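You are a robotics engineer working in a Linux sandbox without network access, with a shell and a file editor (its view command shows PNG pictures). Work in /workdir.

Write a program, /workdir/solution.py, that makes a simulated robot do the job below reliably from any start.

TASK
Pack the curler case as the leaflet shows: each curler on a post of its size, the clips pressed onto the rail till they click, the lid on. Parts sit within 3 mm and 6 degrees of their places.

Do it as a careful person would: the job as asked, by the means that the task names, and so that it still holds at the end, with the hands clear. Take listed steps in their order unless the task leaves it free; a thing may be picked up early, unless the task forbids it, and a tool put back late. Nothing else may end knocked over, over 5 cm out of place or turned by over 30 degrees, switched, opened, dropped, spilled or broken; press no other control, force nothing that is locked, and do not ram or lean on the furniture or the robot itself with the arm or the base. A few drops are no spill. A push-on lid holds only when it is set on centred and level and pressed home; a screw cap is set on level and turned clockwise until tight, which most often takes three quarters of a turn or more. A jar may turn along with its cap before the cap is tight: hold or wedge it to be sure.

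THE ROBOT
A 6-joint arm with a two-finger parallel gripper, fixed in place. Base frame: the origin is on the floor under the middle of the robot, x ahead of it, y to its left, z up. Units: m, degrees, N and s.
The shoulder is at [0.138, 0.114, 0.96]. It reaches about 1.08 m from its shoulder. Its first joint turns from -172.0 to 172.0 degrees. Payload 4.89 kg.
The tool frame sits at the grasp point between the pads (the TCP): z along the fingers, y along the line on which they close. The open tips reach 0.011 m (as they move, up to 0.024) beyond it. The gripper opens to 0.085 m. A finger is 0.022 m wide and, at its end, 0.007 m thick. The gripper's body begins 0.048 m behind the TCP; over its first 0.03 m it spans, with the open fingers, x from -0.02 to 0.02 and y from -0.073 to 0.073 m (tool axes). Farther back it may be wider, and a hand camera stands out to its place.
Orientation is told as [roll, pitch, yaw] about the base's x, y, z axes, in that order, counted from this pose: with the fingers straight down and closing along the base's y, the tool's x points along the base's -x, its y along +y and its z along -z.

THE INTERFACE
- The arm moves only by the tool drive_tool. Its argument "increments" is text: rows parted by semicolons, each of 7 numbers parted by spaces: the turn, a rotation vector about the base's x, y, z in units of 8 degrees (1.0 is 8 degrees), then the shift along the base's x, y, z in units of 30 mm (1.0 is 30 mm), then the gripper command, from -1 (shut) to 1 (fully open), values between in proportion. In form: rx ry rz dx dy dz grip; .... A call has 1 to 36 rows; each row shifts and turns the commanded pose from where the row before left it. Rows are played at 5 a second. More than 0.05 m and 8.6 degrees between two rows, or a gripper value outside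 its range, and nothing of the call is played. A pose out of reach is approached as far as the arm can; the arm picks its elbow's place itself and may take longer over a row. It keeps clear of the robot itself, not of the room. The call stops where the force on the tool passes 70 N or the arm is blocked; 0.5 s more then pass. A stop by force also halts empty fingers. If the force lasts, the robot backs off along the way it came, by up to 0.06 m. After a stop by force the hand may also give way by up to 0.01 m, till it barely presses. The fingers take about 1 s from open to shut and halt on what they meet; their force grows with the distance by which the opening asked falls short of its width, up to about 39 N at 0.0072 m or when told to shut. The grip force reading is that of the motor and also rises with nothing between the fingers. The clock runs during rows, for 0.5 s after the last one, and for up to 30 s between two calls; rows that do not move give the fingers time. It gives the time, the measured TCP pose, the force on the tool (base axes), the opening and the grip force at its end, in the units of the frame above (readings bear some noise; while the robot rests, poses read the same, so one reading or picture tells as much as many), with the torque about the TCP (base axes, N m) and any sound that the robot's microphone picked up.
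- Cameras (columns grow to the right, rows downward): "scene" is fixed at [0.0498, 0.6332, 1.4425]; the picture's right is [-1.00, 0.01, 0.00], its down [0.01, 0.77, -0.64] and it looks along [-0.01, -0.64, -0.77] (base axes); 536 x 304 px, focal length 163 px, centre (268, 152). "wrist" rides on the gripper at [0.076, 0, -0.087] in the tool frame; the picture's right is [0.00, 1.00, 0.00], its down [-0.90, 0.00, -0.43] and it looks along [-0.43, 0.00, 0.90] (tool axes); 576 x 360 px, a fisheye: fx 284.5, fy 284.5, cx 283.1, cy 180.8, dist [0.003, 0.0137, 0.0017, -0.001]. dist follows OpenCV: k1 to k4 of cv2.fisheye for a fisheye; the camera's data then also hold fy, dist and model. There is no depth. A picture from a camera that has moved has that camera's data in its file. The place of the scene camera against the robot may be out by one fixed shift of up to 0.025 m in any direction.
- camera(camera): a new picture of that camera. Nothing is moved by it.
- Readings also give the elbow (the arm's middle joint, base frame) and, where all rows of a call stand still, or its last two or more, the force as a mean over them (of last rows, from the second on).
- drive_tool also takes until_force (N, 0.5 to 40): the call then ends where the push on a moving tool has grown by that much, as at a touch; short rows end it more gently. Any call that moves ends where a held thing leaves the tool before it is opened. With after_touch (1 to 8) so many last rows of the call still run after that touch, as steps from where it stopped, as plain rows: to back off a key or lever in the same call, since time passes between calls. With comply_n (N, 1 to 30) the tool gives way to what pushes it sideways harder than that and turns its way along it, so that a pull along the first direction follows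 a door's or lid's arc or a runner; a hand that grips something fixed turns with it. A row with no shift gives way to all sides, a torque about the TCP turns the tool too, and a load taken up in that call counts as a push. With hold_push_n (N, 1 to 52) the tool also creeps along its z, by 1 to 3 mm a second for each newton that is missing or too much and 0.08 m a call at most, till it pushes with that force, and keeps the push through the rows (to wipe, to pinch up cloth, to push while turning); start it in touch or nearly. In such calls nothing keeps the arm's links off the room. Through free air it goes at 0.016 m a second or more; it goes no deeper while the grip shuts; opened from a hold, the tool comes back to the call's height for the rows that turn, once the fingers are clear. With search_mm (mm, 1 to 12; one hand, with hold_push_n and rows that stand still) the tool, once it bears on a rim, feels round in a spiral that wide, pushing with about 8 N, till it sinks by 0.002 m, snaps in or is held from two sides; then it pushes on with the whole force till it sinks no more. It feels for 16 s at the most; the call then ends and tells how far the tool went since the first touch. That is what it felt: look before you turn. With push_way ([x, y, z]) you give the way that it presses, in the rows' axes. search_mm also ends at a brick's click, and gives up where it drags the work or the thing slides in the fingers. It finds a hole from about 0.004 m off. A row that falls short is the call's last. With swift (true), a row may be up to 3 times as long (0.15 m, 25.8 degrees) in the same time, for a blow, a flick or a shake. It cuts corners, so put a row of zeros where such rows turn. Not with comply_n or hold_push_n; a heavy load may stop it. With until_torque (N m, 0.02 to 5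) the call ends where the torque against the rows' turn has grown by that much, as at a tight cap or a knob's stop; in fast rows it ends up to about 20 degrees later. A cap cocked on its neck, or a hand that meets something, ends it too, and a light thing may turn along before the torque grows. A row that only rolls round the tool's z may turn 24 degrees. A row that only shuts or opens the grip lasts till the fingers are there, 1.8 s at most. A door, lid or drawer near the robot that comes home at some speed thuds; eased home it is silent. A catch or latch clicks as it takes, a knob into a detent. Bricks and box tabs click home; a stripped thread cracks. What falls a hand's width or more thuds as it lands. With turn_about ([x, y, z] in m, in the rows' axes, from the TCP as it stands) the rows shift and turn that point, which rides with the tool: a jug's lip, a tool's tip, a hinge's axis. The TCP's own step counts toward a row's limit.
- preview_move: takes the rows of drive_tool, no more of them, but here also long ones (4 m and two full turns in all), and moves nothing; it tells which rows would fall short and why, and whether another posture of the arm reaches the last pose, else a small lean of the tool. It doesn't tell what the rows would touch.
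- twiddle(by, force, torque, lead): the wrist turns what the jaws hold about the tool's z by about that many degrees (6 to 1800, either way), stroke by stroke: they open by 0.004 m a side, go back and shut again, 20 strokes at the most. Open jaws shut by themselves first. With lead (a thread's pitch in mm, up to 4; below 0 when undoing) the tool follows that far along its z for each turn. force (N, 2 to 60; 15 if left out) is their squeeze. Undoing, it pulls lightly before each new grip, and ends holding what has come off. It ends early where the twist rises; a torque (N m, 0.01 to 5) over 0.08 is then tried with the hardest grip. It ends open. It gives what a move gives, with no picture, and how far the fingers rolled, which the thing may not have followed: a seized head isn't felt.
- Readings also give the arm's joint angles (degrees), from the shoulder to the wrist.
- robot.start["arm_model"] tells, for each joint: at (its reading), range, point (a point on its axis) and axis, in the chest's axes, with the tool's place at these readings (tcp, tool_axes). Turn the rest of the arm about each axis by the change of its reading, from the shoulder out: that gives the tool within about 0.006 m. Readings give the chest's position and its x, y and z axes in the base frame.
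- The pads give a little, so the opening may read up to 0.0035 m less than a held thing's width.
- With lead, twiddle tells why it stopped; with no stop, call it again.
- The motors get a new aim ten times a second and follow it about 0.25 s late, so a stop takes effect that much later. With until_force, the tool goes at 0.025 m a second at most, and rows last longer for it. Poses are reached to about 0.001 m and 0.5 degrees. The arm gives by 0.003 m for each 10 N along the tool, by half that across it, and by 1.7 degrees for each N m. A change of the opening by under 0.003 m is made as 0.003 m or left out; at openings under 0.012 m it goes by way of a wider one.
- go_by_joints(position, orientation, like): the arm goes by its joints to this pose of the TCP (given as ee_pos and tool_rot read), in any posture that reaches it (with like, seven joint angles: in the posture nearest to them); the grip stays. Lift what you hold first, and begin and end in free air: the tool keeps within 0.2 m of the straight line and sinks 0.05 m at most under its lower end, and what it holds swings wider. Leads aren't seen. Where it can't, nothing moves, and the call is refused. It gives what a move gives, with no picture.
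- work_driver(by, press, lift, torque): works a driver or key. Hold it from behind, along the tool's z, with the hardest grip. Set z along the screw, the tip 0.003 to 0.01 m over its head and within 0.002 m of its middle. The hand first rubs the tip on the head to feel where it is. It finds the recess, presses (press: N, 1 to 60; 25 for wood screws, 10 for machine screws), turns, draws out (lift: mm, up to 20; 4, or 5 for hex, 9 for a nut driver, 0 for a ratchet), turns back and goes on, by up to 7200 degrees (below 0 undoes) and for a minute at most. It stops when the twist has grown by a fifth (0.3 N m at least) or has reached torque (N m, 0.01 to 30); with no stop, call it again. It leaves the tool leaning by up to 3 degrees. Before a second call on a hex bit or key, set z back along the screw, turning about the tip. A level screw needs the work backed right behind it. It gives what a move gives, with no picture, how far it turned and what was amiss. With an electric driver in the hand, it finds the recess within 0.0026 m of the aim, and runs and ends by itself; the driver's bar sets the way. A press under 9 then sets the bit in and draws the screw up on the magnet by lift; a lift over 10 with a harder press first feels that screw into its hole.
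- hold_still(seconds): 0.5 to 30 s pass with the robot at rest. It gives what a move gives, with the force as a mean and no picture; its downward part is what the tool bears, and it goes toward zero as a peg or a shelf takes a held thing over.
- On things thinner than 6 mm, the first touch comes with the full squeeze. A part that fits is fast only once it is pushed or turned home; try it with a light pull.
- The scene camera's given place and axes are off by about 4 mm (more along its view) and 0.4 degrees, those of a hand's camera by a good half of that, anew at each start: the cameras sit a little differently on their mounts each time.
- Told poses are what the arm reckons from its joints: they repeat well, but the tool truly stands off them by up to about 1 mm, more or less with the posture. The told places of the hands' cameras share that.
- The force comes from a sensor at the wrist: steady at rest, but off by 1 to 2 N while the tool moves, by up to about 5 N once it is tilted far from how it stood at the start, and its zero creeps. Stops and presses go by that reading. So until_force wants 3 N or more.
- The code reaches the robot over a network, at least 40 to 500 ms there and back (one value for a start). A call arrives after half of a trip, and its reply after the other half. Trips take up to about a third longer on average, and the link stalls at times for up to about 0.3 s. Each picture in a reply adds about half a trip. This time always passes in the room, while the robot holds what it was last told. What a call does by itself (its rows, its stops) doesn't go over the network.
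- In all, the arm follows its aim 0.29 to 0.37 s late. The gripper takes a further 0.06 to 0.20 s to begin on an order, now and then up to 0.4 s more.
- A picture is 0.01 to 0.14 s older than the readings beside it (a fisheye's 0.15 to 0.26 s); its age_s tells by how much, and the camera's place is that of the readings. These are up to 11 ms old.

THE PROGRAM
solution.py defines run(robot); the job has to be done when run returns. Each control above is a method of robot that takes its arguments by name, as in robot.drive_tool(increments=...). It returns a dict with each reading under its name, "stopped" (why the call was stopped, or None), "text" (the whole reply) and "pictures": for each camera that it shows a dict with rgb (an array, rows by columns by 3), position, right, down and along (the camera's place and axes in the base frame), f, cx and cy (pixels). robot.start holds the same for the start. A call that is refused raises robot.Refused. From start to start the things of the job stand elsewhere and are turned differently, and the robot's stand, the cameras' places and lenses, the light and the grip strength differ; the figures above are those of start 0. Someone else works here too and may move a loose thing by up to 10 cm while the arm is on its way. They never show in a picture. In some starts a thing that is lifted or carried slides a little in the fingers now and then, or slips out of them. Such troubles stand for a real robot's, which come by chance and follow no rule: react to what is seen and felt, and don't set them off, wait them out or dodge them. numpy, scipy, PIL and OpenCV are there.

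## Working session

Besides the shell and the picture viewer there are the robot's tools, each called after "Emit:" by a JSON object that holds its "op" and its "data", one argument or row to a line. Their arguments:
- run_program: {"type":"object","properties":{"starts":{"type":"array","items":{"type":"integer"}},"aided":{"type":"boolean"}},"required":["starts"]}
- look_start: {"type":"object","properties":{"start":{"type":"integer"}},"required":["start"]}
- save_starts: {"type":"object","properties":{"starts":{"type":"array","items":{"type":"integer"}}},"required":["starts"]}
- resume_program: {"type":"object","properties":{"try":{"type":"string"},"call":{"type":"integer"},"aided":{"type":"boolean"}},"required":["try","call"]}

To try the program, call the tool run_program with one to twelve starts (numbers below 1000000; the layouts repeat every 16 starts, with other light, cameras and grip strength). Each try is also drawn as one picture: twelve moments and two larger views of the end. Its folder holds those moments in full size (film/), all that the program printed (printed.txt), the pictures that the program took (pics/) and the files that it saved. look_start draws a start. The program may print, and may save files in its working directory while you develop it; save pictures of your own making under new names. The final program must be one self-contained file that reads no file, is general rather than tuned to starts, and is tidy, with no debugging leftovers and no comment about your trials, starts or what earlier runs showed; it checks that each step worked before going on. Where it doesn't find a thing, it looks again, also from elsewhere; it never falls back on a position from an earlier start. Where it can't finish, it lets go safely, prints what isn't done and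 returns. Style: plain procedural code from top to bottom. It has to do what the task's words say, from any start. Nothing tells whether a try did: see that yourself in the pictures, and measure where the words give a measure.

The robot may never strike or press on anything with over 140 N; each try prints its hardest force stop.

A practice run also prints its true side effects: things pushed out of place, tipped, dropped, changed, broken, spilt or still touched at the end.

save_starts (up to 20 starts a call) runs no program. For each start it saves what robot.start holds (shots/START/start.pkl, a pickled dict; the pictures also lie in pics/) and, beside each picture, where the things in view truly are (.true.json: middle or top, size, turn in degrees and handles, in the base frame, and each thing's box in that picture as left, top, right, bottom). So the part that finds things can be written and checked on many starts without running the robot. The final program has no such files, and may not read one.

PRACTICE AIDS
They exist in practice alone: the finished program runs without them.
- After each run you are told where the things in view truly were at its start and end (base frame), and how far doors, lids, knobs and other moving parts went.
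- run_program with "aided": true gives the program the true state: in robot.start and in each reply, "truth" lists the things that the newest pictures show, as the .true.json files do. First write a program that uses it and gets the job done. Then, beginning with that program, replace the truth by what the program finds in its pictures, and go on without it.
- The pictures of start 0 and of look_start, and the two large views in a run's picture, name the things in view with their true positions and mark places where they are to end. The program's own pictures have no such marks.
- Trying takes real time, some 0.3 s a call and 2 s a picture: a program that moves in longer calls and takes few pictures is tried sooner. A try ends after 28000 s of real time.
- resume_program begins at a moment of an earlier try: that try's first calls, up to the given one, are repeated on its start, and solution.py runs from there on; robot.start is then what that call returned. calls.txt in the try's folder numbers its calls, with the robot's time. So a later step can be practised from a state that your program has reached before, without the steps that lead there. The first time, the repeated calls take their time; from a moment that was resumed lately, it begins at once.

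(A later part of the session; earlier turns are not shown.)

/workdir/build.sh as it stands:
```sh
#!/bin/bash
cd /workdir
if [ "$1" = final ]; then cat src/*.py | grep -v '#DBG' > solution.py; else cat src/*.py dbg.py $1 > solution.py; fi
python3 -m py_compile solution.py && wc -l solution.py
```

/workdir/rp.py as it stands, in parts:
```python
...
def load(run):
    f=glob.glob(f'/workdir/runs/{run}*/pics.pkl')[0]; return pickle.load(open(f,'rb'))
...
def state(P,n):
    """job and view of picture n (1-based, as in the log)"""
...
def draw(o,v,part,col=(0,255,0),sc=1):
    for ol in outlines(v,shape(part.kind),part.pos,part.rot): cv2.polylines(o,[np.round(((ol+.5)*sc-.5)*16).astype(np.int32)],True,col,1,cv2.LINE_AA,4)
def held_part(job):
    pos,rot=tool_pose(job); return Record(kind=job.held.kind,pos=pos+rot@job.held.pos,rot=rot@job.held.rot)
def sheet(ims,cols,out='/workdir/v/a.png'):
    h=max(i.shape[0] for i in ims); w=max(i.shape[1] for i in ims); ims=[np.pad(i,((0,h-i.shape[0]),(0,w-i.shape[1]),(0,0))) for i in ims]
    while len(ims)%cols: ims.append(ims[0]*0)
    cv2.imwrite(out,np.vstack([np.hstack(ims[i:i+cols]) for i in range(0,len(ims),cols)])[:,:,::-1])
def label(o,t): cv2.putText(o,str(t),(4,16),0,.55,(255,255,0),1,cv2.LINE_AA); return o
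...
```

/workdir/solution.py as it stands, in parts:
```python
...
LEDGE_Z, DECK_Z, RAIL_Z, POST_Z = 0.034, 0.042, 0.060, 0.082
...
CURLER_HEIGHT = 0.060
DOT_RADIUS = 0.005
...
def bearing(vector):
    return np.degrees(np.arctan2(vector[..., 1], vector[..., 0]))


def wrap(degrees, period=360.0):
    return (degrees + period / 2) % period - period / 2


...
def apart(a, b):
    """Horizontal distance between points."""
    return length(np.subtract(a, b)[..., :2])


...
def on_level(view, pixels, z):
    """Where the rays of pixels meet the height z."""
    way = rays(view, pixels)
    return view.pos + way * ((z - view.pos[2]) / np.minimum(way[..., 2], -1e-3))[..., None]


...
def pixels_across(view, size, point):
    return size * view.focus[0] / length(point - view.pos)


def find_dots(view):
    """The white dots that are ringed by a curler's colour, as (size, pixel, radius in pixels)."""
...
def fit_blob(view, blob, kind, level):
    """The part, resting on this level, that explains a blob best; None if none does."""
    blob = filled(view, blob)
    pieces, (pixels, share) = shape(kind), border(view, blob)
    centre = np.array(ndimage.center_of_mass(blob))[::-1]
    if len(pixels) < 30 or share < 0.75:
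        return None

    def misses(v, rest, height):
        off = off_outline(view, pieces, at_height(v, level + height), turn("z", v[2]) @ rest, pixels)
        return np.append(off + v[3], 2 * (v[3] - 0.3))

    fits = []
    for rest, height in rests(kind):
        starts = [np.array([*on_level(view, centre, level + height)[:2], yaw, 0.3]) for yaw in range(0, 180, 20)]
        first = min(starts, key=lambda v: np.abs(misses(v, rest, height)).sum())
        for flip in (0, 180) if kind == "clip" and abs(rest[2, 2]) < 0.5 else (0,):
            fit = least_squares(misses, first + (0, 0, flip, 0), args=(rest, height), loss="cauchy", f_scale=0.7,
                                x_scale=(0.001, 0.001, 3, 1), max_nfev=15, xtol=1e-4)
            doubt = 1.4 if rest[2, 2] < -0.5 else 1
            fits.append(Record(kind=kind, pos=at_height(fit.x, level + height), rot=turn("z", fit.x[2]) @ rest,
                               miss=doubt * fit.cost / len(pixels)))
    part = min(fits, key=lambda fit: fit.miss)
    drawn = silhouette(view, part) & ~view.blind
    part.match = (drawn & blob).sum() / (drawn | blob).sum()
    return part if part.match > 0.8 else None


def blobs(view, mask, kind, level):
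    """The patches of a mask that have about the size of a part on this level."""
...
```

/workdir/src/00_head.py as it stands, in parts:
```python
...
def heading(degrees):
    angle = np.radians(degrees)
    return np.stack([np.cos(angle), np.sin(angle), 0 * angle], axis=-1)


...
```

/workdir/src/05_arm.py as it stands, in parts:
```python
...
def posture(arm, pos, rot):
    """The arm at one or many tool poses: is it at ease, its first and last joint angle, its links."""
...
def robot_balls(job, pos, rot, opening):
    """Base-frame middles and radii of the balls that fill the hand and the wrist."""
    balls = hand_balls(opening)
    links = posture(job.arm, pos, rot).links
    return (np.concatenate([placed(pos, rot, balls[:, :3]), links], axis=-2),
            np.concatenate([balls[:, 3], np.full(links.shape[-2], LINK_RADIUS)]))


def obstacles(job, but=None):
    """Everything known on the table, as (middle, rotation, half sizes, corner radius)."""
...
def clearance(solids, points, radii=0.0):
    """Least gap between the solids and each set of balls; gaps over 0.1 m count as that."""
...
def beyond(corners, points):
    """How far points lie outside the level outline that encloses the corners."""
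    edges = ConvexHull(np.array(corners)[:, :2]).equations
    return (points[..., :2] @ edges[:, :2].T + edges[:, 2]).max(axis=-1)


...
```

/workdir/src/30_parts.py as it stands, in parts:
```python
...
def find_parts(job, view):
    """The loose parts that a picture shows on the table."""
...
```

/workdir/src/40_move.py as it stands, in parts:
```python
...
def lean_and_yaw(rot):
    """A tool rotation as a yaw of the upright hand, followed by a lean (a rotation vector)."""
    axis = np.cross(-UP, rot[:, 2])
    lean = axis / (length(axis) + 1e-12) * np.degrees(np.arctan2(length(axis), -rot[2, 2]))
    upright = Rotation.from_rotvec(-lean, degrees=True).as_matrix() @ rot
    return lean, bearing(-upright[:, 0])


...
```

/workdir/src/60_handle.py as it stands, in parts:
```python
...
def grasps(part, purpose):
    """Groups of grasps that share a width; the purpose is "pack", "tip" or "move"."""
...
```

View /workdir/runs/011_start0/film.png

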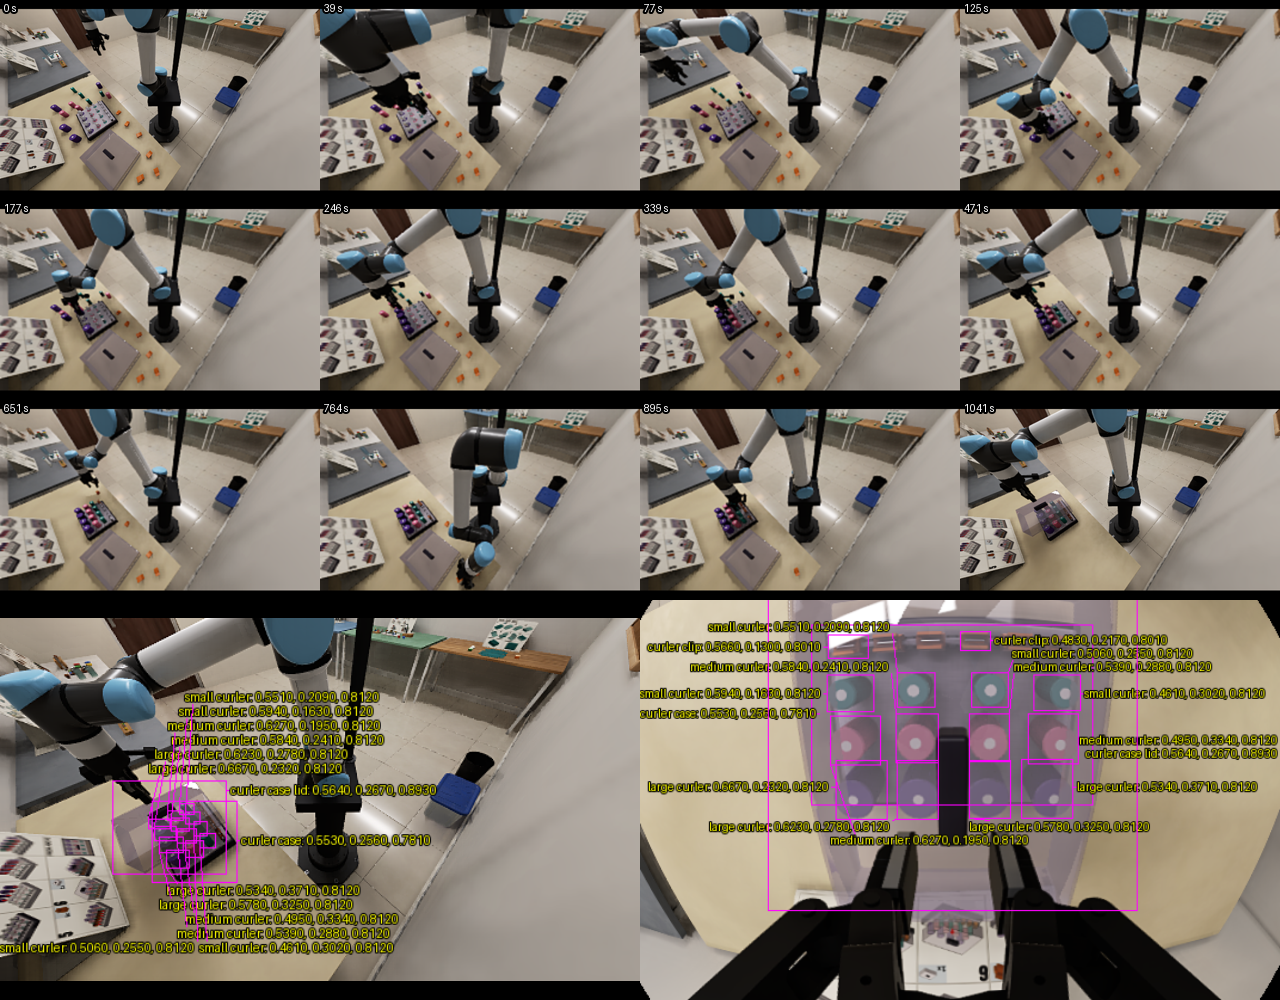

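```bash
cd /workdir && for s in 3 5 11; do echo == $s; grep -v -E "press|edges|case \(|grasped 0.0[234]|down at|clicked True|snap|grasped 0.015" runs/011_start$s/log.txt | cut -c1-170 | grep -v -E "take (large|medium|small) pack.*True|down (large|medium|small) (True|False) \[[^]]* +-?[012]\.[0-9]* *\]"; done
```

```text
== 3
[  7.7 p2] aim [0.514 0.139 0.81 ] 0.7400000000000001 10.81381364090662
[ 25.3 p7] calibrated 69 11 [-1.049 -1.189 -1.027 -2.719  4.494 -0.989] 0.7400304890142345 0.06647473069521936
[ 25.3 p7] guess [0.576 0.398 0.74 ] -90.00000000000001 49.82832
[ 30.9 p8] parts {'large': (4, 4), 'medium': (4, 5), 'small': (4, 4), 'clip': (3, 4), 'lid': (0, 1)}
[ 37.6 p9] parts {'large': (4, 4), 'medium': (4, 5), 'small': (4, 4), 'clip': (4, 4), 'lid': (0, 1)}
[ 43.1 p10] parts {'large': (4, 4), 'medium': (4, 4), 'small': (4, 4), 'clip': (4, 4), 'lid': (0, 1)}
[ 48.7 p11] parts {'large': (4, 4), 'medium': (4, 4), 'small': (4, 4), 'clip': (4, 6), 'lid': (1, 1)}
[ 52.5 p12] parts {'large': (4, 4), 'medium': (4, 4), 'small': (4, 4), 'clip': (4, 6), 'lid': (1, 1)}
[ 55.8 p13] parts {'large': (4, 4), 'medium': (4, 4), 'small': (4, 4), 'clip': (6, 6), 'lid': (1, 1)}
[ 63.8 p13] ARRIVE True [ 0.025  1.037 -1.277] 0.2 [0.415 0.095 0.853] [-6.2, -2.8, 0.0, 140.6, 137.9, 90.0, -6.4] time_s: 63.8 | ee_pos: [0.4152, 0.0961, 0.8522] | tool_
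[ 94.7 p16] ARRIVE True [-0.194 -1.     1.123] 0.2 [0.482 0.032 0.853] [-14.2, 4.6, 0.0, 132.6, 137.4, 90.0, 75.9] time_s: 94.7 | ee_pos: [0.4822, 0.0312, 0.8546] | tool_
[430.2 p50] take clip tip lean -30 cost 1.62 True [468.527 712.266 748.53 ] [-0.925 -0.381  0.   ]
[437.1 p50] set down [0.475 0.645 0.   ] 180 60 cost 2.99
[453.7 p52] take clip pack lean 0 cost 1.23 True [474.27  644.394 758.53 ] [0. 0. 1.]
[470.8 p53] down clip True [-0.252  0.476  1.599] [0.1, 0.0, 2.4] 0.0156
[488.3 p55] take clip move lean 0 cost 1.65 True [547.045 586.604 748.53 ] [ 0.669 -0.743  0.   ]
[495.3 p55] set down [0.475 0.61  0.   ] 150 0 cost 2.25
[510.8 p57] take clip tip lean 45 cost 1.96 True [475.071 609.935 748.53 ] [-0.87   0.493  0.   ]
[517.5 p57] set down [0.44  0.645 0.   ] 30 -45 cost 2.55
[534.0 p59] take clip pack lean 0 cost 1.08 True [439.606 644.944 758.53 ] [0. 0. 1.]
[550.9 p60] down clip True [0.389 0.068 1.499] [0.4, 0.0, 2.1] 0.0156
[569.2 p62] take clip move lean 0 cost 1.76 True [428.333 379.326 748.53 ] [ 0.762 -0.647  0.   ]
[576.1 p62] set down [0.439 0.19  0.   ] 270 0 cost 2.31
[587.9 p64] take clip tip lean 45 cost 1.94 True [440.545 188.426 748.53 ] [-0.007 -1.     0.   ]
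[594.4 p64] set down [0.474 0.155 0.   ] 330 -45 cost 2.24
[609.0 p66] take clip pack lean 0 cost 1.04 True [474.19  154.721 758.53 ] [0. 0. 1.]
[626.6 p67] down clip True [ 0.1   -0.358  1.6  ] [0.6, 0.5, 0.9] 0.0156
[645.1 p69] take clip move lean 0 cost 1.19 True [405.056 530.31  748.53 ] [ 0.984 -0.177  0.   ]
[651.8 p69] set down [0.439 0.61  0.   ] 150 0 cost 2.24
[665.3 p71] take clip tip lean 45 cost 1.92 True [438.881 609.785 748.53 ] [-0.865  0.501  0.   ]
[672.0 p71] set down [0.439 0.645 0.   ] 60 -45 cost 2.32
[687.4 p73] take clip pack lean 0 cost 1.06 True [438.56  644.817 758.53 ] [0. 0. 1.]
[704.7 p74] down clip True [0.364 0.259 1.999] [0.4, -0.1, 1.4] 0.0156
[724.1 p76] take clip move lean -20 cost 1.84 True [480.231 818.828 748.53 ] [0.658 0.753 0.   ]
[730.5 p76] set down [0.439 0.644 0.   ] 150 -20 cost 2.91
[748.2 p77] ARRIVE True [ 0.094 -1.786  0.225] 0.4 [0.433 0.648 0.829] [59.0, 47.5, 0.0, 74.7, 122.5, 119.8, 88.8] time_s: 748.2 | ee_pos: [0.4326, 0.6465, 0.829] | tool_
[748.2 p78] take clip tip lean -30 cost 2.20 True [439.065 645.509 748.53 ] [-0.866  0.5    0.   ]
[754.8 p78] set down [0.439 0.609 0.   ] 180 60 cost 2.81
[773.7 p80] take clip pack lean 0 cost 1.10 True [439.81  609.512 758.53 ] [0. 0. 1.]
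[790.6 p81] down clip True [0.203 0.49  1.799] [0.5, -0.4, 0.9] 0.0156
[803.9 p83] END calls 407 cpu 30
== 5
[  9.8 p2] aim [ 0.563 -0.242  0.81 ] 0.7360000000000001 9.965958889542364
[ 26.5 p7] calibrated 71 12 [-1.963 -1.015  0.053 -5.17   3.901 -7.049] 0.7396828651622439 0.0881351720839092
[ 26.5 p7] guess [0.587 0.065 0.74 ] 89.99999999999999 47.726227
[ 31.0 p8] parts {'large': (4, 4), 'medium': (4, 4), 'small': (4, 4), 'clip': (3, 5), 'lid': (0, 0)}
[ 38.2 p9] parts {'large': (4, 4), 'medium': (4, 4), 'small': (4, 4), 'clip': (5, 6), 'lid': (0, 0)}
[ 43.0 p10] parts {'large': (4, 4), 'medium': (4, 4), 'small': (4, 4), 'clip': (6, 6), 'lid': (0, 0)}
[ 49.2 p11] parts {'large': (4, 4), 'medium': (4, 4), 'small': (4, 4), 'clip': (6, 6), 'lid': (0, 0)}
[ 57.0 p12] parts {'large': (4, 4), 'medium': (4, 4), 'small': (4, 4), 'clip': (6, 6), 'lid': (0, 1)}
[ 60.3 p13] parts {'large': (4, 4), 'medium': (4, 4), 'small': (4, 4), 'clip': (6, 6), 'lid': (0, 1)}
[ 64.7 p14] parts {'large': (4, 4), 'medium': (4, 4), 'small': (4, 4), 'clip': (6, 6), 'lid': (0, 1)}
[ 68.8 p15] parts {'large': (4, 4), 'medium': (4, 4), 'small': (4, 4), 'clip': (6, 6), 'lid': (0, 1)}
[ 74.1 p16] parts {'large': (4, 4), 'medium': (4, 4), 'small': (4, 4), 'clip': (6, 6), 'lid': (0, 1)}
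[ 80.5 p17] parts {'large': (4, 4), 'medium': (4, 4), 'small': (4, 4), 'clip': (6, 6), 'lid': (0, 1)}
[ 88.7 p18] parts {'large': (4, 4), 'medium': (4, 4), 'small': (4, 4), 'clip': (6, 6), 'lid': (0, 1)}
[201.0 p29] down large True [-0.57  0.2  36.  ] [0.0, -0.3, -1.3] 0.0396
[228.7 p31] ARRIVE True [ 1.272  0.738 -0.602] 0.4 [0.579 0.169 0.909] [3.9, 14.7, 0.0, 109.5, 123.8, 90.1, -11.1] time_s: 228.7 | ee_pos: [0.5802, 0.1697, 0.908] | tool_
[263.6 p35] down medium True [ 1.143  0.059 39.31 ] [1.2, -0.2, -0.3] 0.0332
[271.6 p35] ARRIVE True [-1.897 -0.168  0.017] 0.4 [0.606 0.073 0.965] [-6.5, 11.0, 0.0, 104.6, 115.2, 90.2, -6.5] time_s: 271.6 | ee_pos: [0.6045, 0.0726, 0.9647] | tool
[457.6 p55] take clip move lean 10 cost 1.29 True [391.036 -29.149 748.183] [ 0.941 -0.338  0.   ]
[464.5 p55] set down [ 0.379 -0.067  0.   ] 330 10 cost 1.87
[475.5 p57] take clip tip lean 45 cost 2.01 True [379.971 -66.13  748.183] [ 0.874 -0.486  0.   ]
[482.5 p57] set down [ 0.414 -0.102  0.   ] 60 -45 cost 2.32
[497.3 p59] take clip pack lean 0 cost 1.21 True [ 413.636 -101.093  758.183] [0. 0. 1.]
[517.7 p60] down clip True [ 0.421 -0.43   1.404] [0.0, -0.2, 0.6] 0.0155
[537.5 p62] take clip tip lean -30 cost 4.13 True [442.268 127.175 748.183] [-0.048 -0.999  0.   ]
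[544.0 p62] set down [0.414 0.143 0.   ] 120 60 cost 2.51
[560.5 p64] take clip pack lean 0 cost 0.97 True [414.378 143.387 758.183] [0. 0. 1.]
[579.2 p65] down clip True [-0.459  0.24   1.304] [-0.3, 0.8, 2.4] 0.0155
[596.9 p67] take clip move lean 0 cost 1.31 True [386.574 308.681 748.183] [-0.541 -0.841  0.   ]
[603.6 p67] set down [0.379 0.388 0.   ] 60 0 cost 1.78
[612.9 p69] take clip tip lean -30 cost 1.62 True [378.515 386.713 748.183] [-0.487 -0.873  0.   ]
[619.7 p69] set down [0.379 0.318 0.   ] 150 60 cost 2.34
[634.8 p71] take clip pack lean 0 cost 1.05 True [381.737 316.135 758.183] [0. 0. 1.]
[653.9 p72] down clip True [0.152 0.093 1.398] [-0.3, 0.1, 1.3] 0.0155
[673.2 p74] take clip move lean 0 cost 1.24 True [392.645 236.02  748.183] [-0.416 -0.909  0.   ]
[679.5 p74] set down [0.379 0.248 0.   ] 120 0 cost 1.85
[689.9 p76] take clip tip lean -30 cost 1.83 True [379.675 247.795 748.183] [ 0.499 -0.866  0.   ]
[697.2 p76] set down [0.379 0.248 0.   ] 150 60 cost 1.99
[712.0 p78] take clip pack lean 0 cost 0.95 True [378.604 247.89  758.183] [0. 0. 1.]
[730.4 p79] down clip True [ 0.294 -0.424  1.4  ] [-0.1, 0.4, 1.6] 0.0155
[751.9 p81] take clip move lean 0 cost 2.75 True [365.146 597.995 748.183] [-0.923  0.386  0.   ]
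[758.6 p81] set down [0.379 0.458 0.   ] 180 0 cost 2.49
[769.7 p83] take clip tip lean 45 cost 1.88 True [378.088 457.744 748.183] [-1.     0.001  0.   ]
[776.6 p83] set down [0.379 0.458 0.   ] 60 -45 cost 2.53
[792.0 p85] take clip pack lean 0 cost 1.21 True [379.463 457.949 758.183] [0. 0. 1.]
[811.0 p86] down clip True [ 0.134 -0.064  9.901] [-0.7, -0.4, -0.7] 0.0155
[812.5 p86] down clip True [0.434 0.336 1.701] [0.2, -0.7, 1.3] 0.0155
[825.8 p88] END calls 417 cpu 34
== 11
[  9.7 p2] aim [0.61  0.304 0.81 ] 0.7360000000000001 11.952821634018218
[ 31.8 p7] calibrated 68 12 [-0.451  1.003 -4.201 -0.717  1.74  -2.835] 0.7401030149696524 0.10829204383291824
[ 31.8 p7] guess [0.567 0.469 0.74 ] -93.00000000000003 51.421722
[ 39.0 p8] parts {'large': (4, 4), 'medium': (4, 4), 'small': (4, 4), 'clip': (6, 6), 'lid': (0, 0)}
[ 47.7 p9] parts {'large': (4, 4), 'medium': (4, 4), 'small': (4, 4), 'clip': (6, 6), 'lid': (0, 1)}
[ 52.4 p10] parts {'large': (4, 4), 'medium': (4, 4), 'small': (4, 4), 'clip': (6, 6), 'lid': (0, 1)}
[ 57.1 p11] parts {'large': (4, 4), 'medium': (4, 4), 'small': (4, 4), 'clip': (6, 6), 'lid': (1, 1)}
[480.7 p48] take clip tip lean -30 cost 1.85 True [410.593 487.656 748.603] [-0.937  0.349  0.   ]
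[488.8 p48] set down [0.464 0.265 0.   ] 270 60 cost 2.80
[509.5 p50] take clip pack lean 0 cost 0.97 True [463.405 264.377 758.603] [0. 0. 1.]
[529.9 p51] down clip True [ 0.397 -0.06   1.299] [1.1, 0.5, 0.6] 0.0156
[553.0 p53] take clip tip lean -30 cost 1.95 True [415.044 369.912 748.603] [-0.88   0.476  0.   ]
[560.9 p53] set down [0.464 0.265 0.   ] 270 60 cost 2.36
[579.9 p55] take clip pack lean 0 cost 0.97 True [463.575 264.419 758.603] [0. 0. 1.]
[600.5 p56] down clip True [0.627 0.043 1.598] [0.7, 0.2, 1.5] 0.0156
[622.5 p58] take clip tip lean -30 cost 2.03 True [410.764 630.89  748.603] [-0.982  0.191  0.   ]
[630.5 p58] set down [0.464 0.265 0.   ] 270 60 cost 3.33
[651.2 p60] take clip pack lean 0 cost 0.97 True [463.553 265.486 758.603] [0. 0. 1.]
[667.2 p60] ARRIVE True [ 0.218 -1.205 -1.1  ] 0.1 [0.491 0.498 0.855] [37.3, 31.7, 0.0, 93.5, 125.2, 90.1, -51.1] time_s: 667.2 | ee_pos: [0.4916, 0.4964, 0.8538] | tool
[671.8 p61] down clip True [ 0.118 -0.005  1.3  ] [0.8, 0.1, 0.6] 0.0156
[692.2 p63] take clip tip lean -30 cost 2.18 True [509.621 679.468 748.603] [-0.942 -0.336  0.   ]
[700.0 p63] set down [0.464 0.265 0.   ] 270 60 cost 3.47
[716.9 p63] ARRIVE True [ 0.274  1.589 -1.066] 0.2 [0.464 0.244 0.775] [-14.3, 32.0, 0.0, 138.4, 146.9, 32.7, 62.8] time_s: 716.9 | ee_pos: [0.464, 0.2455, 0.7738] | tool
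[726.1 p65] take clip pack lean 0 cost 0.97 True [462.818 264.833 758.603] [0. 0. 1.]
[746.4 p66] down clip True [0.414 0.085 1.603] [0.8, 1.2, 1.5] 0.0156
[769.4 p68] take clip tip lean -30 cost 2.77 True [428.311 859.051 748.603] [-0.452 -0.892  0.   ]
[777.5 p68] set down [0.499 0.685 0.   ] 180 60 cost 4.16
[796.6 p70] take clip pack lean 0 cost 1.35 True [499.233 684.768 758.603] [0. 0. 1.]
[817.3 p71] down clip True [-0.195  0.194  0.3  ] [1.1, 0.2, 0.0] 0.0156
[835.2 p73] take clip move lean 0 cost 1.42 True [425.553 704.543 748.603] [ 0.377 -0.926  0.   ]
[843.1 p73] set down [0.429 0.684 0.   ] 270 0 cost 2.20
[856.4 p75] take clip tip lean 45 cost 2.31 True [428.84  684.062 748.603] [-0.002 -1.     0.   ]
[863.9 p75] set down [0.464 0.684 0.   ] 0 -45 cost 2.29
[881.2 p77] take clip pack lean 0 cost 1.11 True [463.73  684.811 758.603] [0. 0. 1.]
[901.4 p78] down clip True [-0.062  0.317  1.601] [0.9, 0.1, 1.0] 0.0156
[920.3 p80] take lid move lean -40 cost 4.13 False [639.92  878.797 829.103] [0. 0. 1.]
[931.5 p82] take lid move lean 50 cost 4.06 True [641.921 878.626 829.103] [0. 0. 1.]
[939.3 p82] grasped 0.018 32.0 [-0.466  0.413  0.175]
[949.7 p83] take lid pack lean 40 cost 2.07 True [571.011 862.199 829.103] [0. 0. 1.]
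[957.1 p83] grasped 0.018 31.5 [ 0.014  0.178 -0.359]
[984.0 p85] ARRIVE False [-0.131 -0.196 48.097] 0.3 [0.585 0.474 0.965] [31.1, 29.5, 0.0, 71.5, 100.9, 89.8, 32.4] time_s: 984.0 | ee_pos: [0.5844, 0.4736, 1.0132] | tool
[988.6 p86] case None
[995.2 p86] ARRIVE False [ 0.596 -0.691 27.797] 0.3 [0.584 0.479 0.985] [31.6, 30.0, 0.0, 70.7, 100.6, 90.2, 12.8] time_s: 995.2 | ee_pos: [0.5843, 0.4786, 1.0129] | tool
[999.7 p87] case None
[1006.5 p87] ARRIVE False [0.771 0.55  7.897] 0.1 [0.583 0.468 1.005] [30.8, 28.9, 0.0, 72.4, 101.4, 90.1, 52.4] time_s: 1006.5 | ee_pos: [0.5842, 0.4689, 1.013] | tool_r
[1011.1 p88] case None
[1016.8 p89] case None
[1022.4 p90] END calls 449 cpu 31
```

```bash
cd /workdir && python3 rp.py 011_start0 3 9 10 13 96 97 98 99 21 22
```

```text
(no output)
```

View /workdir/v/a.png

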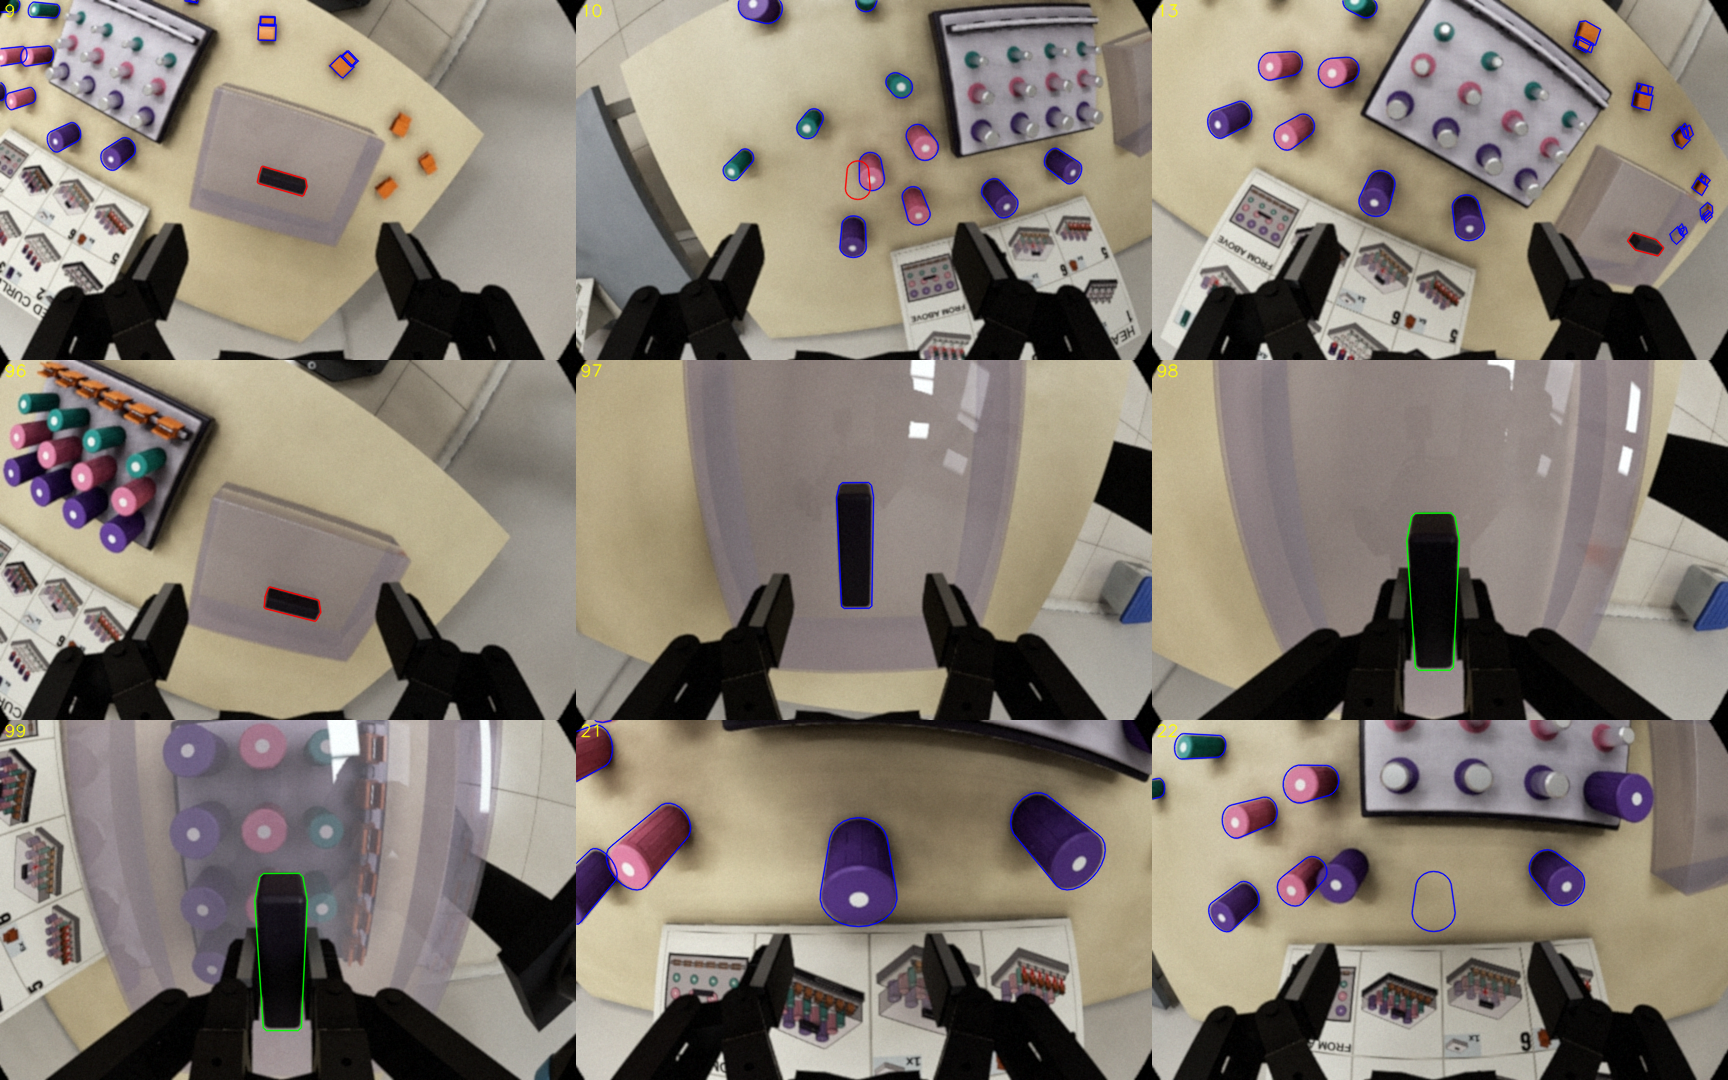

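```bash
cd /workdir && cat > t15.py <<'EOF'
exec(open('rp.py').read().split("if __name__")[0])
for run in ('011_start3','011_start5'):
    P=load(run); job,v=state(P,len(P))
    for part in job.parts:
        print(run,part.kind,part.sure,part.pos,part.rot[:,2],part.rot[:,0],part.failures)
        if part.kind!='clip': continue
        for purpose in ('tip','move'):
            for g in grasps(part,purpose):
                arm=posture(job.arm,g.pos,g.rot)
                pts,rad=robot_balls(job,g.pos,g.rot,g.opening)
                gap=clearance(obstacles(job,part),pts,rad)
                height=(pts[...,2]-rad-job.table)[:,rad>0.01].min(axis=1)
                open_air = job.ground + list(job.arm.shoulder + 0.35 * heading(np.arange(0, 360, 30)))
                outside=(beyond(open_air,pts)+rad-0.2*(pts[...,2]-job.table)).max(axis=1)
                print(purpose,g.width)
                for i in range(len(g.pos)): print('   lean',g.lean[i],'yaw %.0f'%lean_and_yaw(g.rot[i])[1],arm.easy[i],'spare %.3f roll %.0f gap %.4f h %.3f out %.3f'%(arm.spare[i],arm.roll[i],gap[i],height[i],outside[i]))
P=load('011_start0')
for n in (8,9,10,11,12,13,14,15,16,17,96):
    job,v=state(P,n)
    print(n,[(p.pos,p.match) for p in find_parts(job,v) if p.kind=='lid'],[(p.pos,p.distance) for p in job.parts if p.kind=='lid'])
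EOF
python3 t15.py 2>&1 | awk 'NR%1==0' | cut -c1-150 | grep -v "lean -\?[135]0 " ; python3 rp.py 011_start5 2 10 87; cp v/a.png v/b.png;  python3 rp.py 011_start3 2 12 13; python3 -c "
import cv2,numpy as np
cv2.imwrite('/workdir/v/a.png',np.vstack([cv2.imread('/workdir/v/a.png'),cv2.imread('/workdir/v/b.png')]))"
```

```text
011_start3 clip True [0.477 0.922 0.749] [-0.985 -0.175  0.   ] [ 0.175 -0.985  0.   ] 1
tip 0.026
   lean 45 yaw -170 False spare -0.010 roll -133 gap 0.0379 h 0.034 out 0.119
   lean 52 yaw -170 False spare -0.010 roll -136 gap 0.0382 h 0.029 out 0.136
   lean 60 yaw -170 False spare -0.016 roll -140 gap 0.0386 h 0.021 out 0.154
   lean -45 yaw 10 False spare -0.010 roll 47 gap 0.0379 h 0.011 out 0.119
   lean -38 yaw 10 False spare -0.015 roll 49 gap 0.0377 h 0.028 out 0.102
move 0.026
   lean -60 yaw -170 False spare -0.269 roll -157 gap -0.0073 h -0.026 out 0.082
   lean -40 yaw -170 False spare -0.206 roll -146 gap -0.0075 h 0.023 out 0.061
   lean -20 yaw -170 False spare -0.144 roll -137 gap -0.0017 h 0.043 out 0.052
   lean 0 yaw -170 False spare -0.088 roll -132 gap 0.0179 h 0.042 out 0.045
   lean 20 yaw -170 False spare -0.041 roll -130 gap 0.0361 h 0.043 out 0.054
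   lean 40 yaw -170 False spare -0.013 roll -132 gap 0.0377 h 0.036 out 0.107
   lean 60 yaw -170 False spare -0.016 roll -140 gap 0.0386 h 0.021 out 0.154
   lean -60 yaw 10 False spare -0.016 roll 40 gap 0.0386 h -0.026 out 0.154
   lean -40 yaw 10 False spare -0.013 roll 48 gap 0.0377 h 0.023 out 0.107
   lean -20 yaw 10 False spare -0.041 roll 50 gap 0.0361 h 0.043 out 0.078
   lean 0 yaw 10 False spare -0.088 roll 48 gap 0.0179 h 0.042 out 0.051
   lean 20 yaw 10 False spare -0.144 roll 43 gap -0.0017 h 0.043 out 0.052
   lean 40 yaw 10 False spare -0.206 roll 34 gap -0.0075 h 0.036 out 0.061
   lean 60 yaw 10 False spare -0.269 roll 23 gap -0.0073 h 0.021 out 0.082
011_start3 lid True [0.667 0.793 0.829] [0. 0. 1.] [0.986 0.164 0.   ] 1
011_start5 clip True [0.494 0.283 0.748] [0.994 0.111 0.   ] [-0.111  0.994  0.   ] 0
tip 0.026
   lean 45 yaw 6 True spare 0.214 roll 6 gap -0.0200 h 0.034 out 0.057
   lean 52 yaw 6 True spare 0.186 roll 5 gap -0.0200 h 0.029 out 0.079
   lean 60 yaw 6 True spare 0.156 roll 4 gap -0.0200 h 0.021 out 0.102
   lean -45 yaw -174 False spare 0.214 roll -174 gap -0.0200 h 0.011 out 0.057
   lean -38 yaw -174 False spare 0.243 roll -173 gap -0.0182 h 0.028 out 0.033
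move 0.026
   lean -60 yaw 6 True spare 0.517 roll 11 gap 0.0018 h -0.026 out -0.088
   lean -40 yaw 6 True spare 0.534 roll 13 gap -0.0085 h 0.023 out -0.087
   lean -20 yaw 6 True spare 0.491 roll 13 gap -0.0132 h 0.043 out -0.085
   lean 0 yaw 6 True spare 0.414 roll 12 gap -0.0127 h 0.042 out -0.077
   lean 20 yaw 6 True spare 0.324 roll 9 gap -0.0123 h 0.043 out -0.033
   lean 40 yaw 6 True spare 0.235 roll 7 gap -0.0198 h 0.036 out 0.040
   lean 60 yaw 6 True spare 0.156 roll 4 gap -0.0200 h 0.021 out 0.102
   lean -60 yaw -174 False spare 0.156 roll -176 gap -0.0200 h -0.026 out 0.102
   lean -40 yaw -174 False spare 0.235 roll -173 gap -0.0198 h 0.023 out 0.040
   lean -20 yaw -174 False spare 0.324 roll -171 gap -0.0123 h 0.043 out 0.000
   lean 0 yaw -174 False spare 0.414 roll -168 gap -0.0127 h 0.042 out -0.035
   lean 20 yaw -174 True spare 0.491 roll -167 gap -0.0132 h 0.043 out -0.077
   lean 40 yaw -174 True spare 0.534 roll -167 gap -0.0085 h 0.036 out -0.087
   lean 60 yaw -174 False spare 0.517 roll -169 gap 0.0018 h 0.008 out -0.088
011_start5 lid False [0.583 0.439 0.829] [0. 0. 1.] [0.99  0.138 0.   ] 1
8 [(array([0.346, 0.522, 0.828]), np.float64(0.8042505592841164))] []
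9 [] [(array([0.346, 0.522, 0.828]), np.float64(0.4142722041192611))]
10 [] [(array([0.346, 0.522, 0.828]), np.float64(0.4142722041192611))]
11 [] [(array([0.346, 0.522, 0.828]), np.float64(0.4142722041192611))]
12 [] [(array([0.346, 0.522, 0.828]), np.float64(0.4142722041192611))]
13 [] [(array([0.346, 0.522, 0.828]), np.float64(0.4142722041192611))]
14 [] [(array([0.346, 0.522, 0.828]), np.float64(0.4142722041192611))]
15 [] [(array([0.346, 0.522, 0.828]), np.float64(0.4142722041192611))]
16 [] [(array([0.346, 0.522, 0.828]), np.float64(0.4142722041192611))]
17 [] [(array([0.346, 0.522, 0.828]), np.float64(0.4142722041192611))]
96 [(array([0.345, 0.522, 0.828]), np.float64(0.8032915360501567))] [(array([0.345, 0.522, 0.828]), np.float64(0.41119752697648926))]
```

View /workdir/v/a.png

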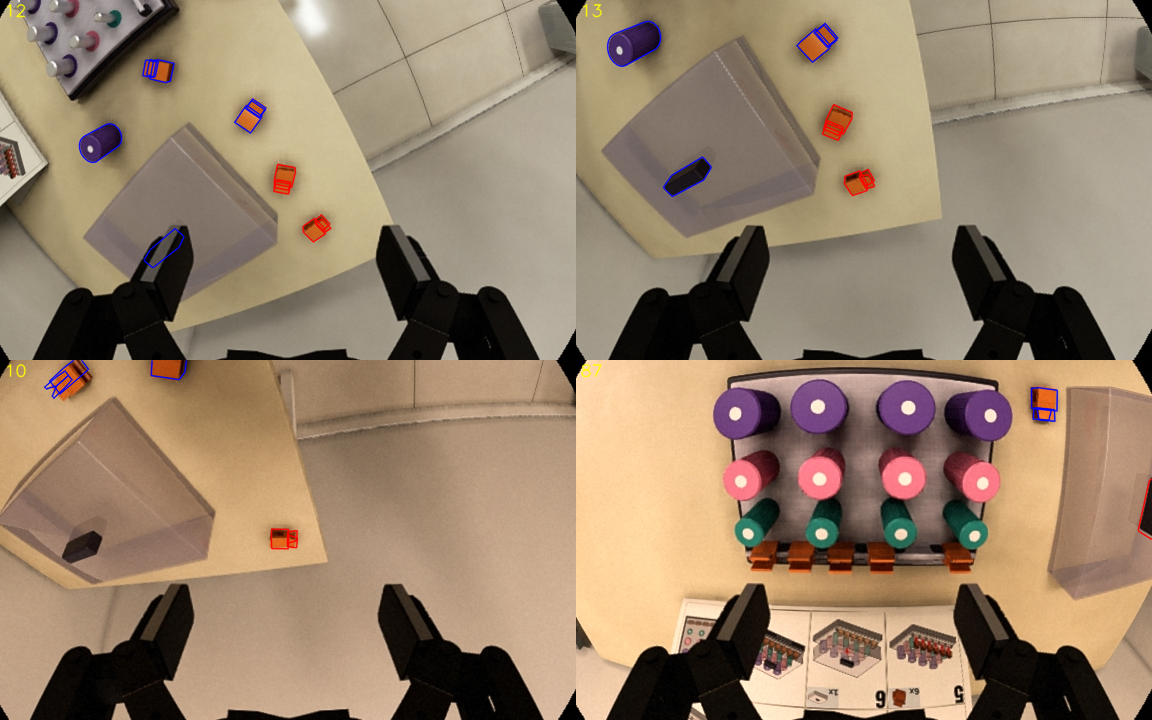

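```bash
cd /workdir && cat > t16.py <<'EOF'
exec(open('rp.py').read().split("if __name__")[0])
ims=[]
for run,n in (('011_start0',39),('011_start0',42),('011_start0',51),('011_start5',29),('011_start5',35),('011_start5',86),('011_start5',79),('011_start0',87)):
    P=load(run); job,v=state(P,n); o=cv2.resize(v.rgb,None,fx=1.5,fy=1.5,interpolation=cv2.INTER_CUBIC); draw(o,v,held_part(job),sc=1.5)
    ims.append(label(np.ascontiguousarray(o[120:,230:630]),f'{run[4:]} {n}'))
sheet(ims,4)
EOF
python3 t16.py
```

```text
(no output)
```

View /workdir/v/a.png

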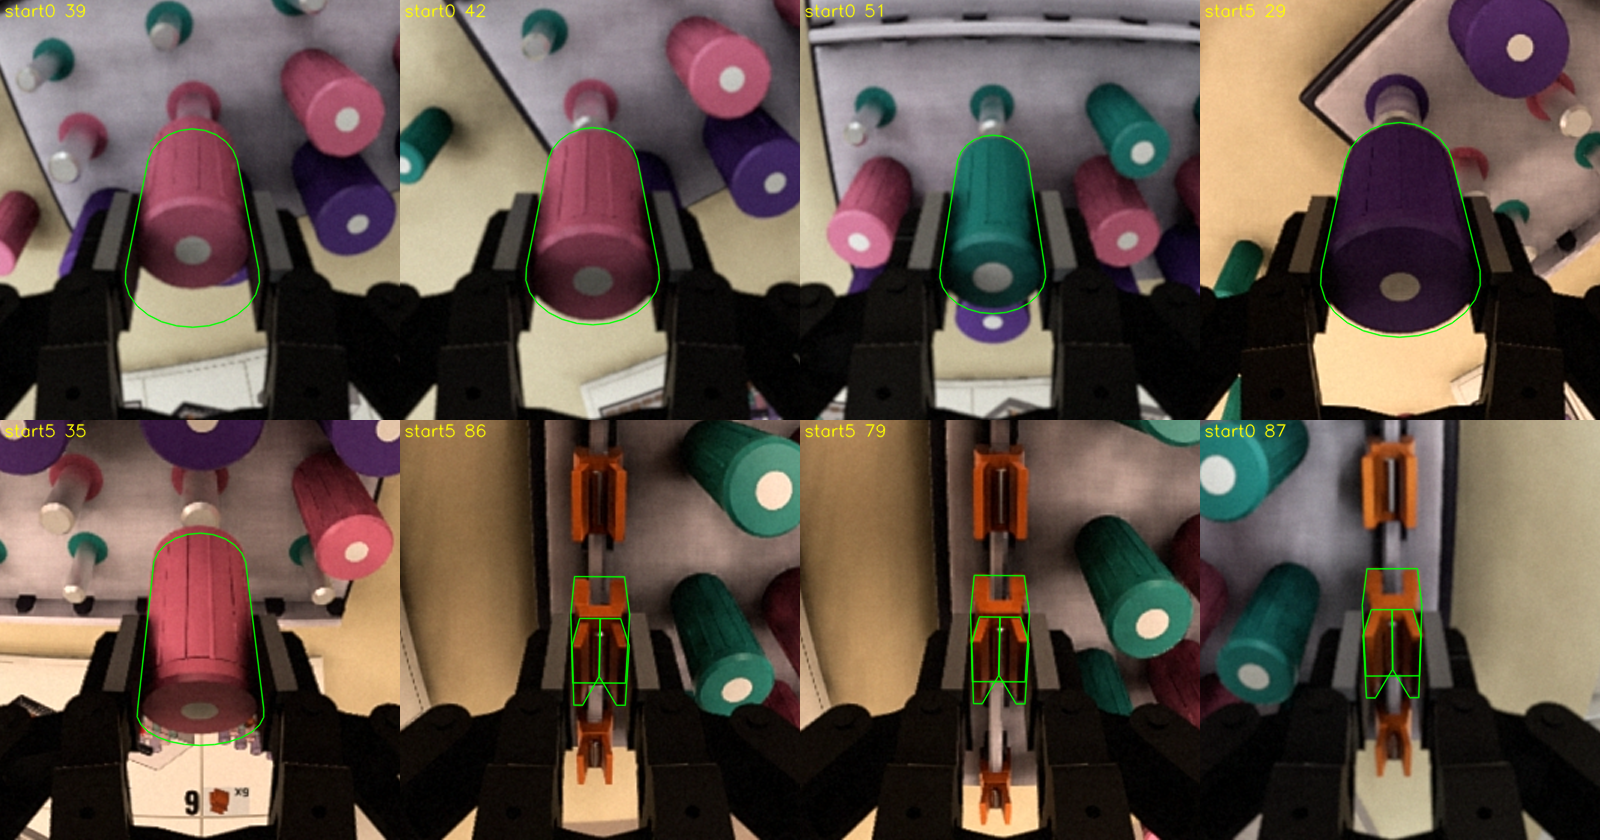

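```bash
cd /workdir && cat > t17.py <<'EOF'
exec(open('rp.py').read().split("if __name__")[0])
for run,ns in (('011_start0',(99,104)),('011_start11',(84,85,86,90))):
    P=load(run)
    for n in ns:
        job,v=state(P,n)
        d=find_dots(v)
        print(run,n,len(d))
        for s,px,r in d:
            top=on_level(v,px,job.table+DECK_Z+CURLER_HEIGHT)
            q=min(job.seated,key=lambda q:apart(q.pos,top))
            print('   ',s,q.kind,(top-q.pos)[:2]*1000,'%.2f'%(r/pixels_across(v,DOT_RADIUS,top)))
for run,ns in (('011_start0',(8,9,13,96,97)),('011_start5',(10,12,13,14)),('011_start11',(9,10,11,80,81,82,83))):
    P=load(run)
    for n in ns:
        job,v=state(P,n); job.table=P[-1]['table']
        val=v.image.max(axis=2); chroma=val-v.image.min(axis=2); out=[]
        for th in (0.33,0.38,0.43,0.48):
            m=(val<th)&(chroma<0.11)
            f=[fit_blob(v,b,'lid',job.table) for b in blobs(v,m,'lid',job.table)]
            out.append([('%.2f'%p.match,np.round(p.pos[:2]*1000,1).tolist(),'%.1f'%wrap(bearing(p.rot[:,0]),180)) for p in f if p])
        print(run,n,out)
EOF
sed -i 's/part.match > 0.8 else/part.match > 0.6 else/' solution.py; python3 t17.py; ./build.sh; grep -h "lid" runs/011_start{0,5,11}/*.txt | grep -v "^\[" | cut -c1-250 | head; ls runs/011_start0
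```

```text
011_start0 99 2
    medium medium [-0.506  0.324] 0.98
    medium medium [ 0.265 -0.603] 0.96
011_start0 104 2
    medium medium [ 0.151 -0.732] 0.95
    medium medium [ 0.469 -0.194] 0.93
011_start11 84 0
011_start11 85 3
    medium medium [0.52  0.453] 0.96
    medium large [191.977   4.484] 0.56
    medium large [190.77  -22.624] 0.27
011_start11 86 2
    medium medium [0.561 0.387] 0.87
    medium medium [0.087 0.27 ] 0.85
011_start11 90 8
    medium medium [0.249 0.367] 0.97
    medium medium [0.226 0.087] 0.97
    medium medium [-0.122 -0.087] 0.96
    medium medium [0.471 0.404] 0.96
    small small [0.128 0.14 ] 1.00
    small small [0.654 0.133] 0.99
    small small [-0.396  0.871] 0.98
    small small [-0.16   0.055] 0.99
011_start0 8 [[('0.80', [345.6, 521.8], '-33.6')], [('0.83', [345.5, 521.9], '-33.5')], [('0.86', [345.4, 521.9], '-33.5')], [('0.88', [345.4, 521.9], '-33.5')]]
011_start0 9 [[('0.74', [345.0, 521.8], '-33.5')], [('0.78', [345.0, 521.7], '-33.3')], [('0.81', [345.0, 521.7], '-33.4')], [('0.83', [345.0, 521.7], '-33.5')]]
011_start0 13 [[('0.63', [346.2, 522.1], '-34.3')], [('0.71', [345.9, 521.8], '-33.6')], [('0.75', [345.8, 521.6], '-33.4')], [('0.79', [345.2, 521.9], '-33.2')]]
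011_start0 96 [[('0.80', [344.9, 521.7], '-33.3')], [('0.84', [344.9, 521.8], '-33.6')], [('0.86', [345.0, 521.7], '-33.5')], [('0.89', [344.9, 521.7], '-33.5')]]
011_start0 97 [[('0.86', [345.0, 522.4], '-33.4')], [('0.88', [345.2, 522.2], '-33.3')], [('0.89', [345.2, 522.3], '-33.3')], [('0.90', [345.2, 522.2], '-33.3')]]
011_start5 10 [[('0.80', [581.8, 440.7], '7.8')], [('0.82', [581.7, 440.7], '7.8')], [('0.85', [581.9, 440.7], '7.9')], [('0.88', [582.1, 440.8], '8.0')]]
011_start5 12 [[('0.66', [618.1, 235.3], '-0.3'), ('0.83', [582.4, 438.6], '7.8')], [('0.65', [617.0, 234.9], '-1.3'), ('0.88', [582.4, 438.8], '7.8')], [('0.67', [616.2, 234.7], '-1.7'), ('0.87', [582.4, 438.7], '8.0')], [('0.89', [582.4, 438.6], '7.8')]]
011_start5 13 [[('0.75', [582.3, 439.8], '7.6')], [('0.79', [582.0, 439.6], '7.9')], [('0.82', [582.0, 439.6], '7.8')], [('0.85', [582.0, 439.5], '7.9')]]
011_start5 14 [[], [], [], []]
011_start11 9 [[('0.83', [640.0, 878.7], '13.7')], [('0.84', [639.9, 878.8], '13.2')], [('0.87', [639.8, 878.7], '12.7')], [('0.89', [639.7, 878.8], '12.6')]]
011_start11 10 [[('0.84', [640.6, 877.8], '12.9')], [('0.86', [640.7, 877.8], '13.1')], [('0.88', [640.7, 877.9], '12.9')], [('0.90', [640.5, 878.0], '12.9')]]
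011_start11 11 [[('0.87', [639.9, 878.8], '12.9')], [('0.89', [639.8, 878.7], '12.9')], [('0.91', [639.8, 878.7], '12.9')], [('0.92', [639.9, 878.7], '12.8')]]
011_start11 80 [[('0.69', [638.8, 879.0], '14.0')], [('0.69', [637.9, 879.6], '15.4')], [('0.70', [638.4, 879.3], '14.7')], [('0.70', [638.1, 879.6], '15.3')]]
011_start11 81 [[('0.87', [639.8, 878.1], '12.9')], [('0.90', [640.0, 878.0], '12.8')], [('0.92', [640.0, 878.0], '12.8')], [('0.93', [639.8, 878.0], '12.9')]]
011_start11 82 [[('0.88', [641.9, 878.6], '12.7')], [('0.89', [640.1, 878.2], '12.7')], [('0.90', [640.1, 878.2], '12.7')], [('0.92', [640.3, 878.3], '12.7')]]
011_start11 83 [[('0.90', [571.0, 862.2], '23.0')], [('0.92', [571.0, 862.2], '22.9')], [('0.93', [571.0, 862.2], '22.9')], [('0.94', [571.0, 862.2], '22.9')]]
1275 solution.py
Not finished: the case is no longer in sight. Not in place: 1 x lid.
Not finished: no clip was found within reach. Not in place: 1 x clip, 1 x lid.
Not finished: the case is no longer in sight. Not in place: 1 x lid.
calls.txt
film
film.png
log.txt
pics
pics.pkl
printed.txt
solution.py
```

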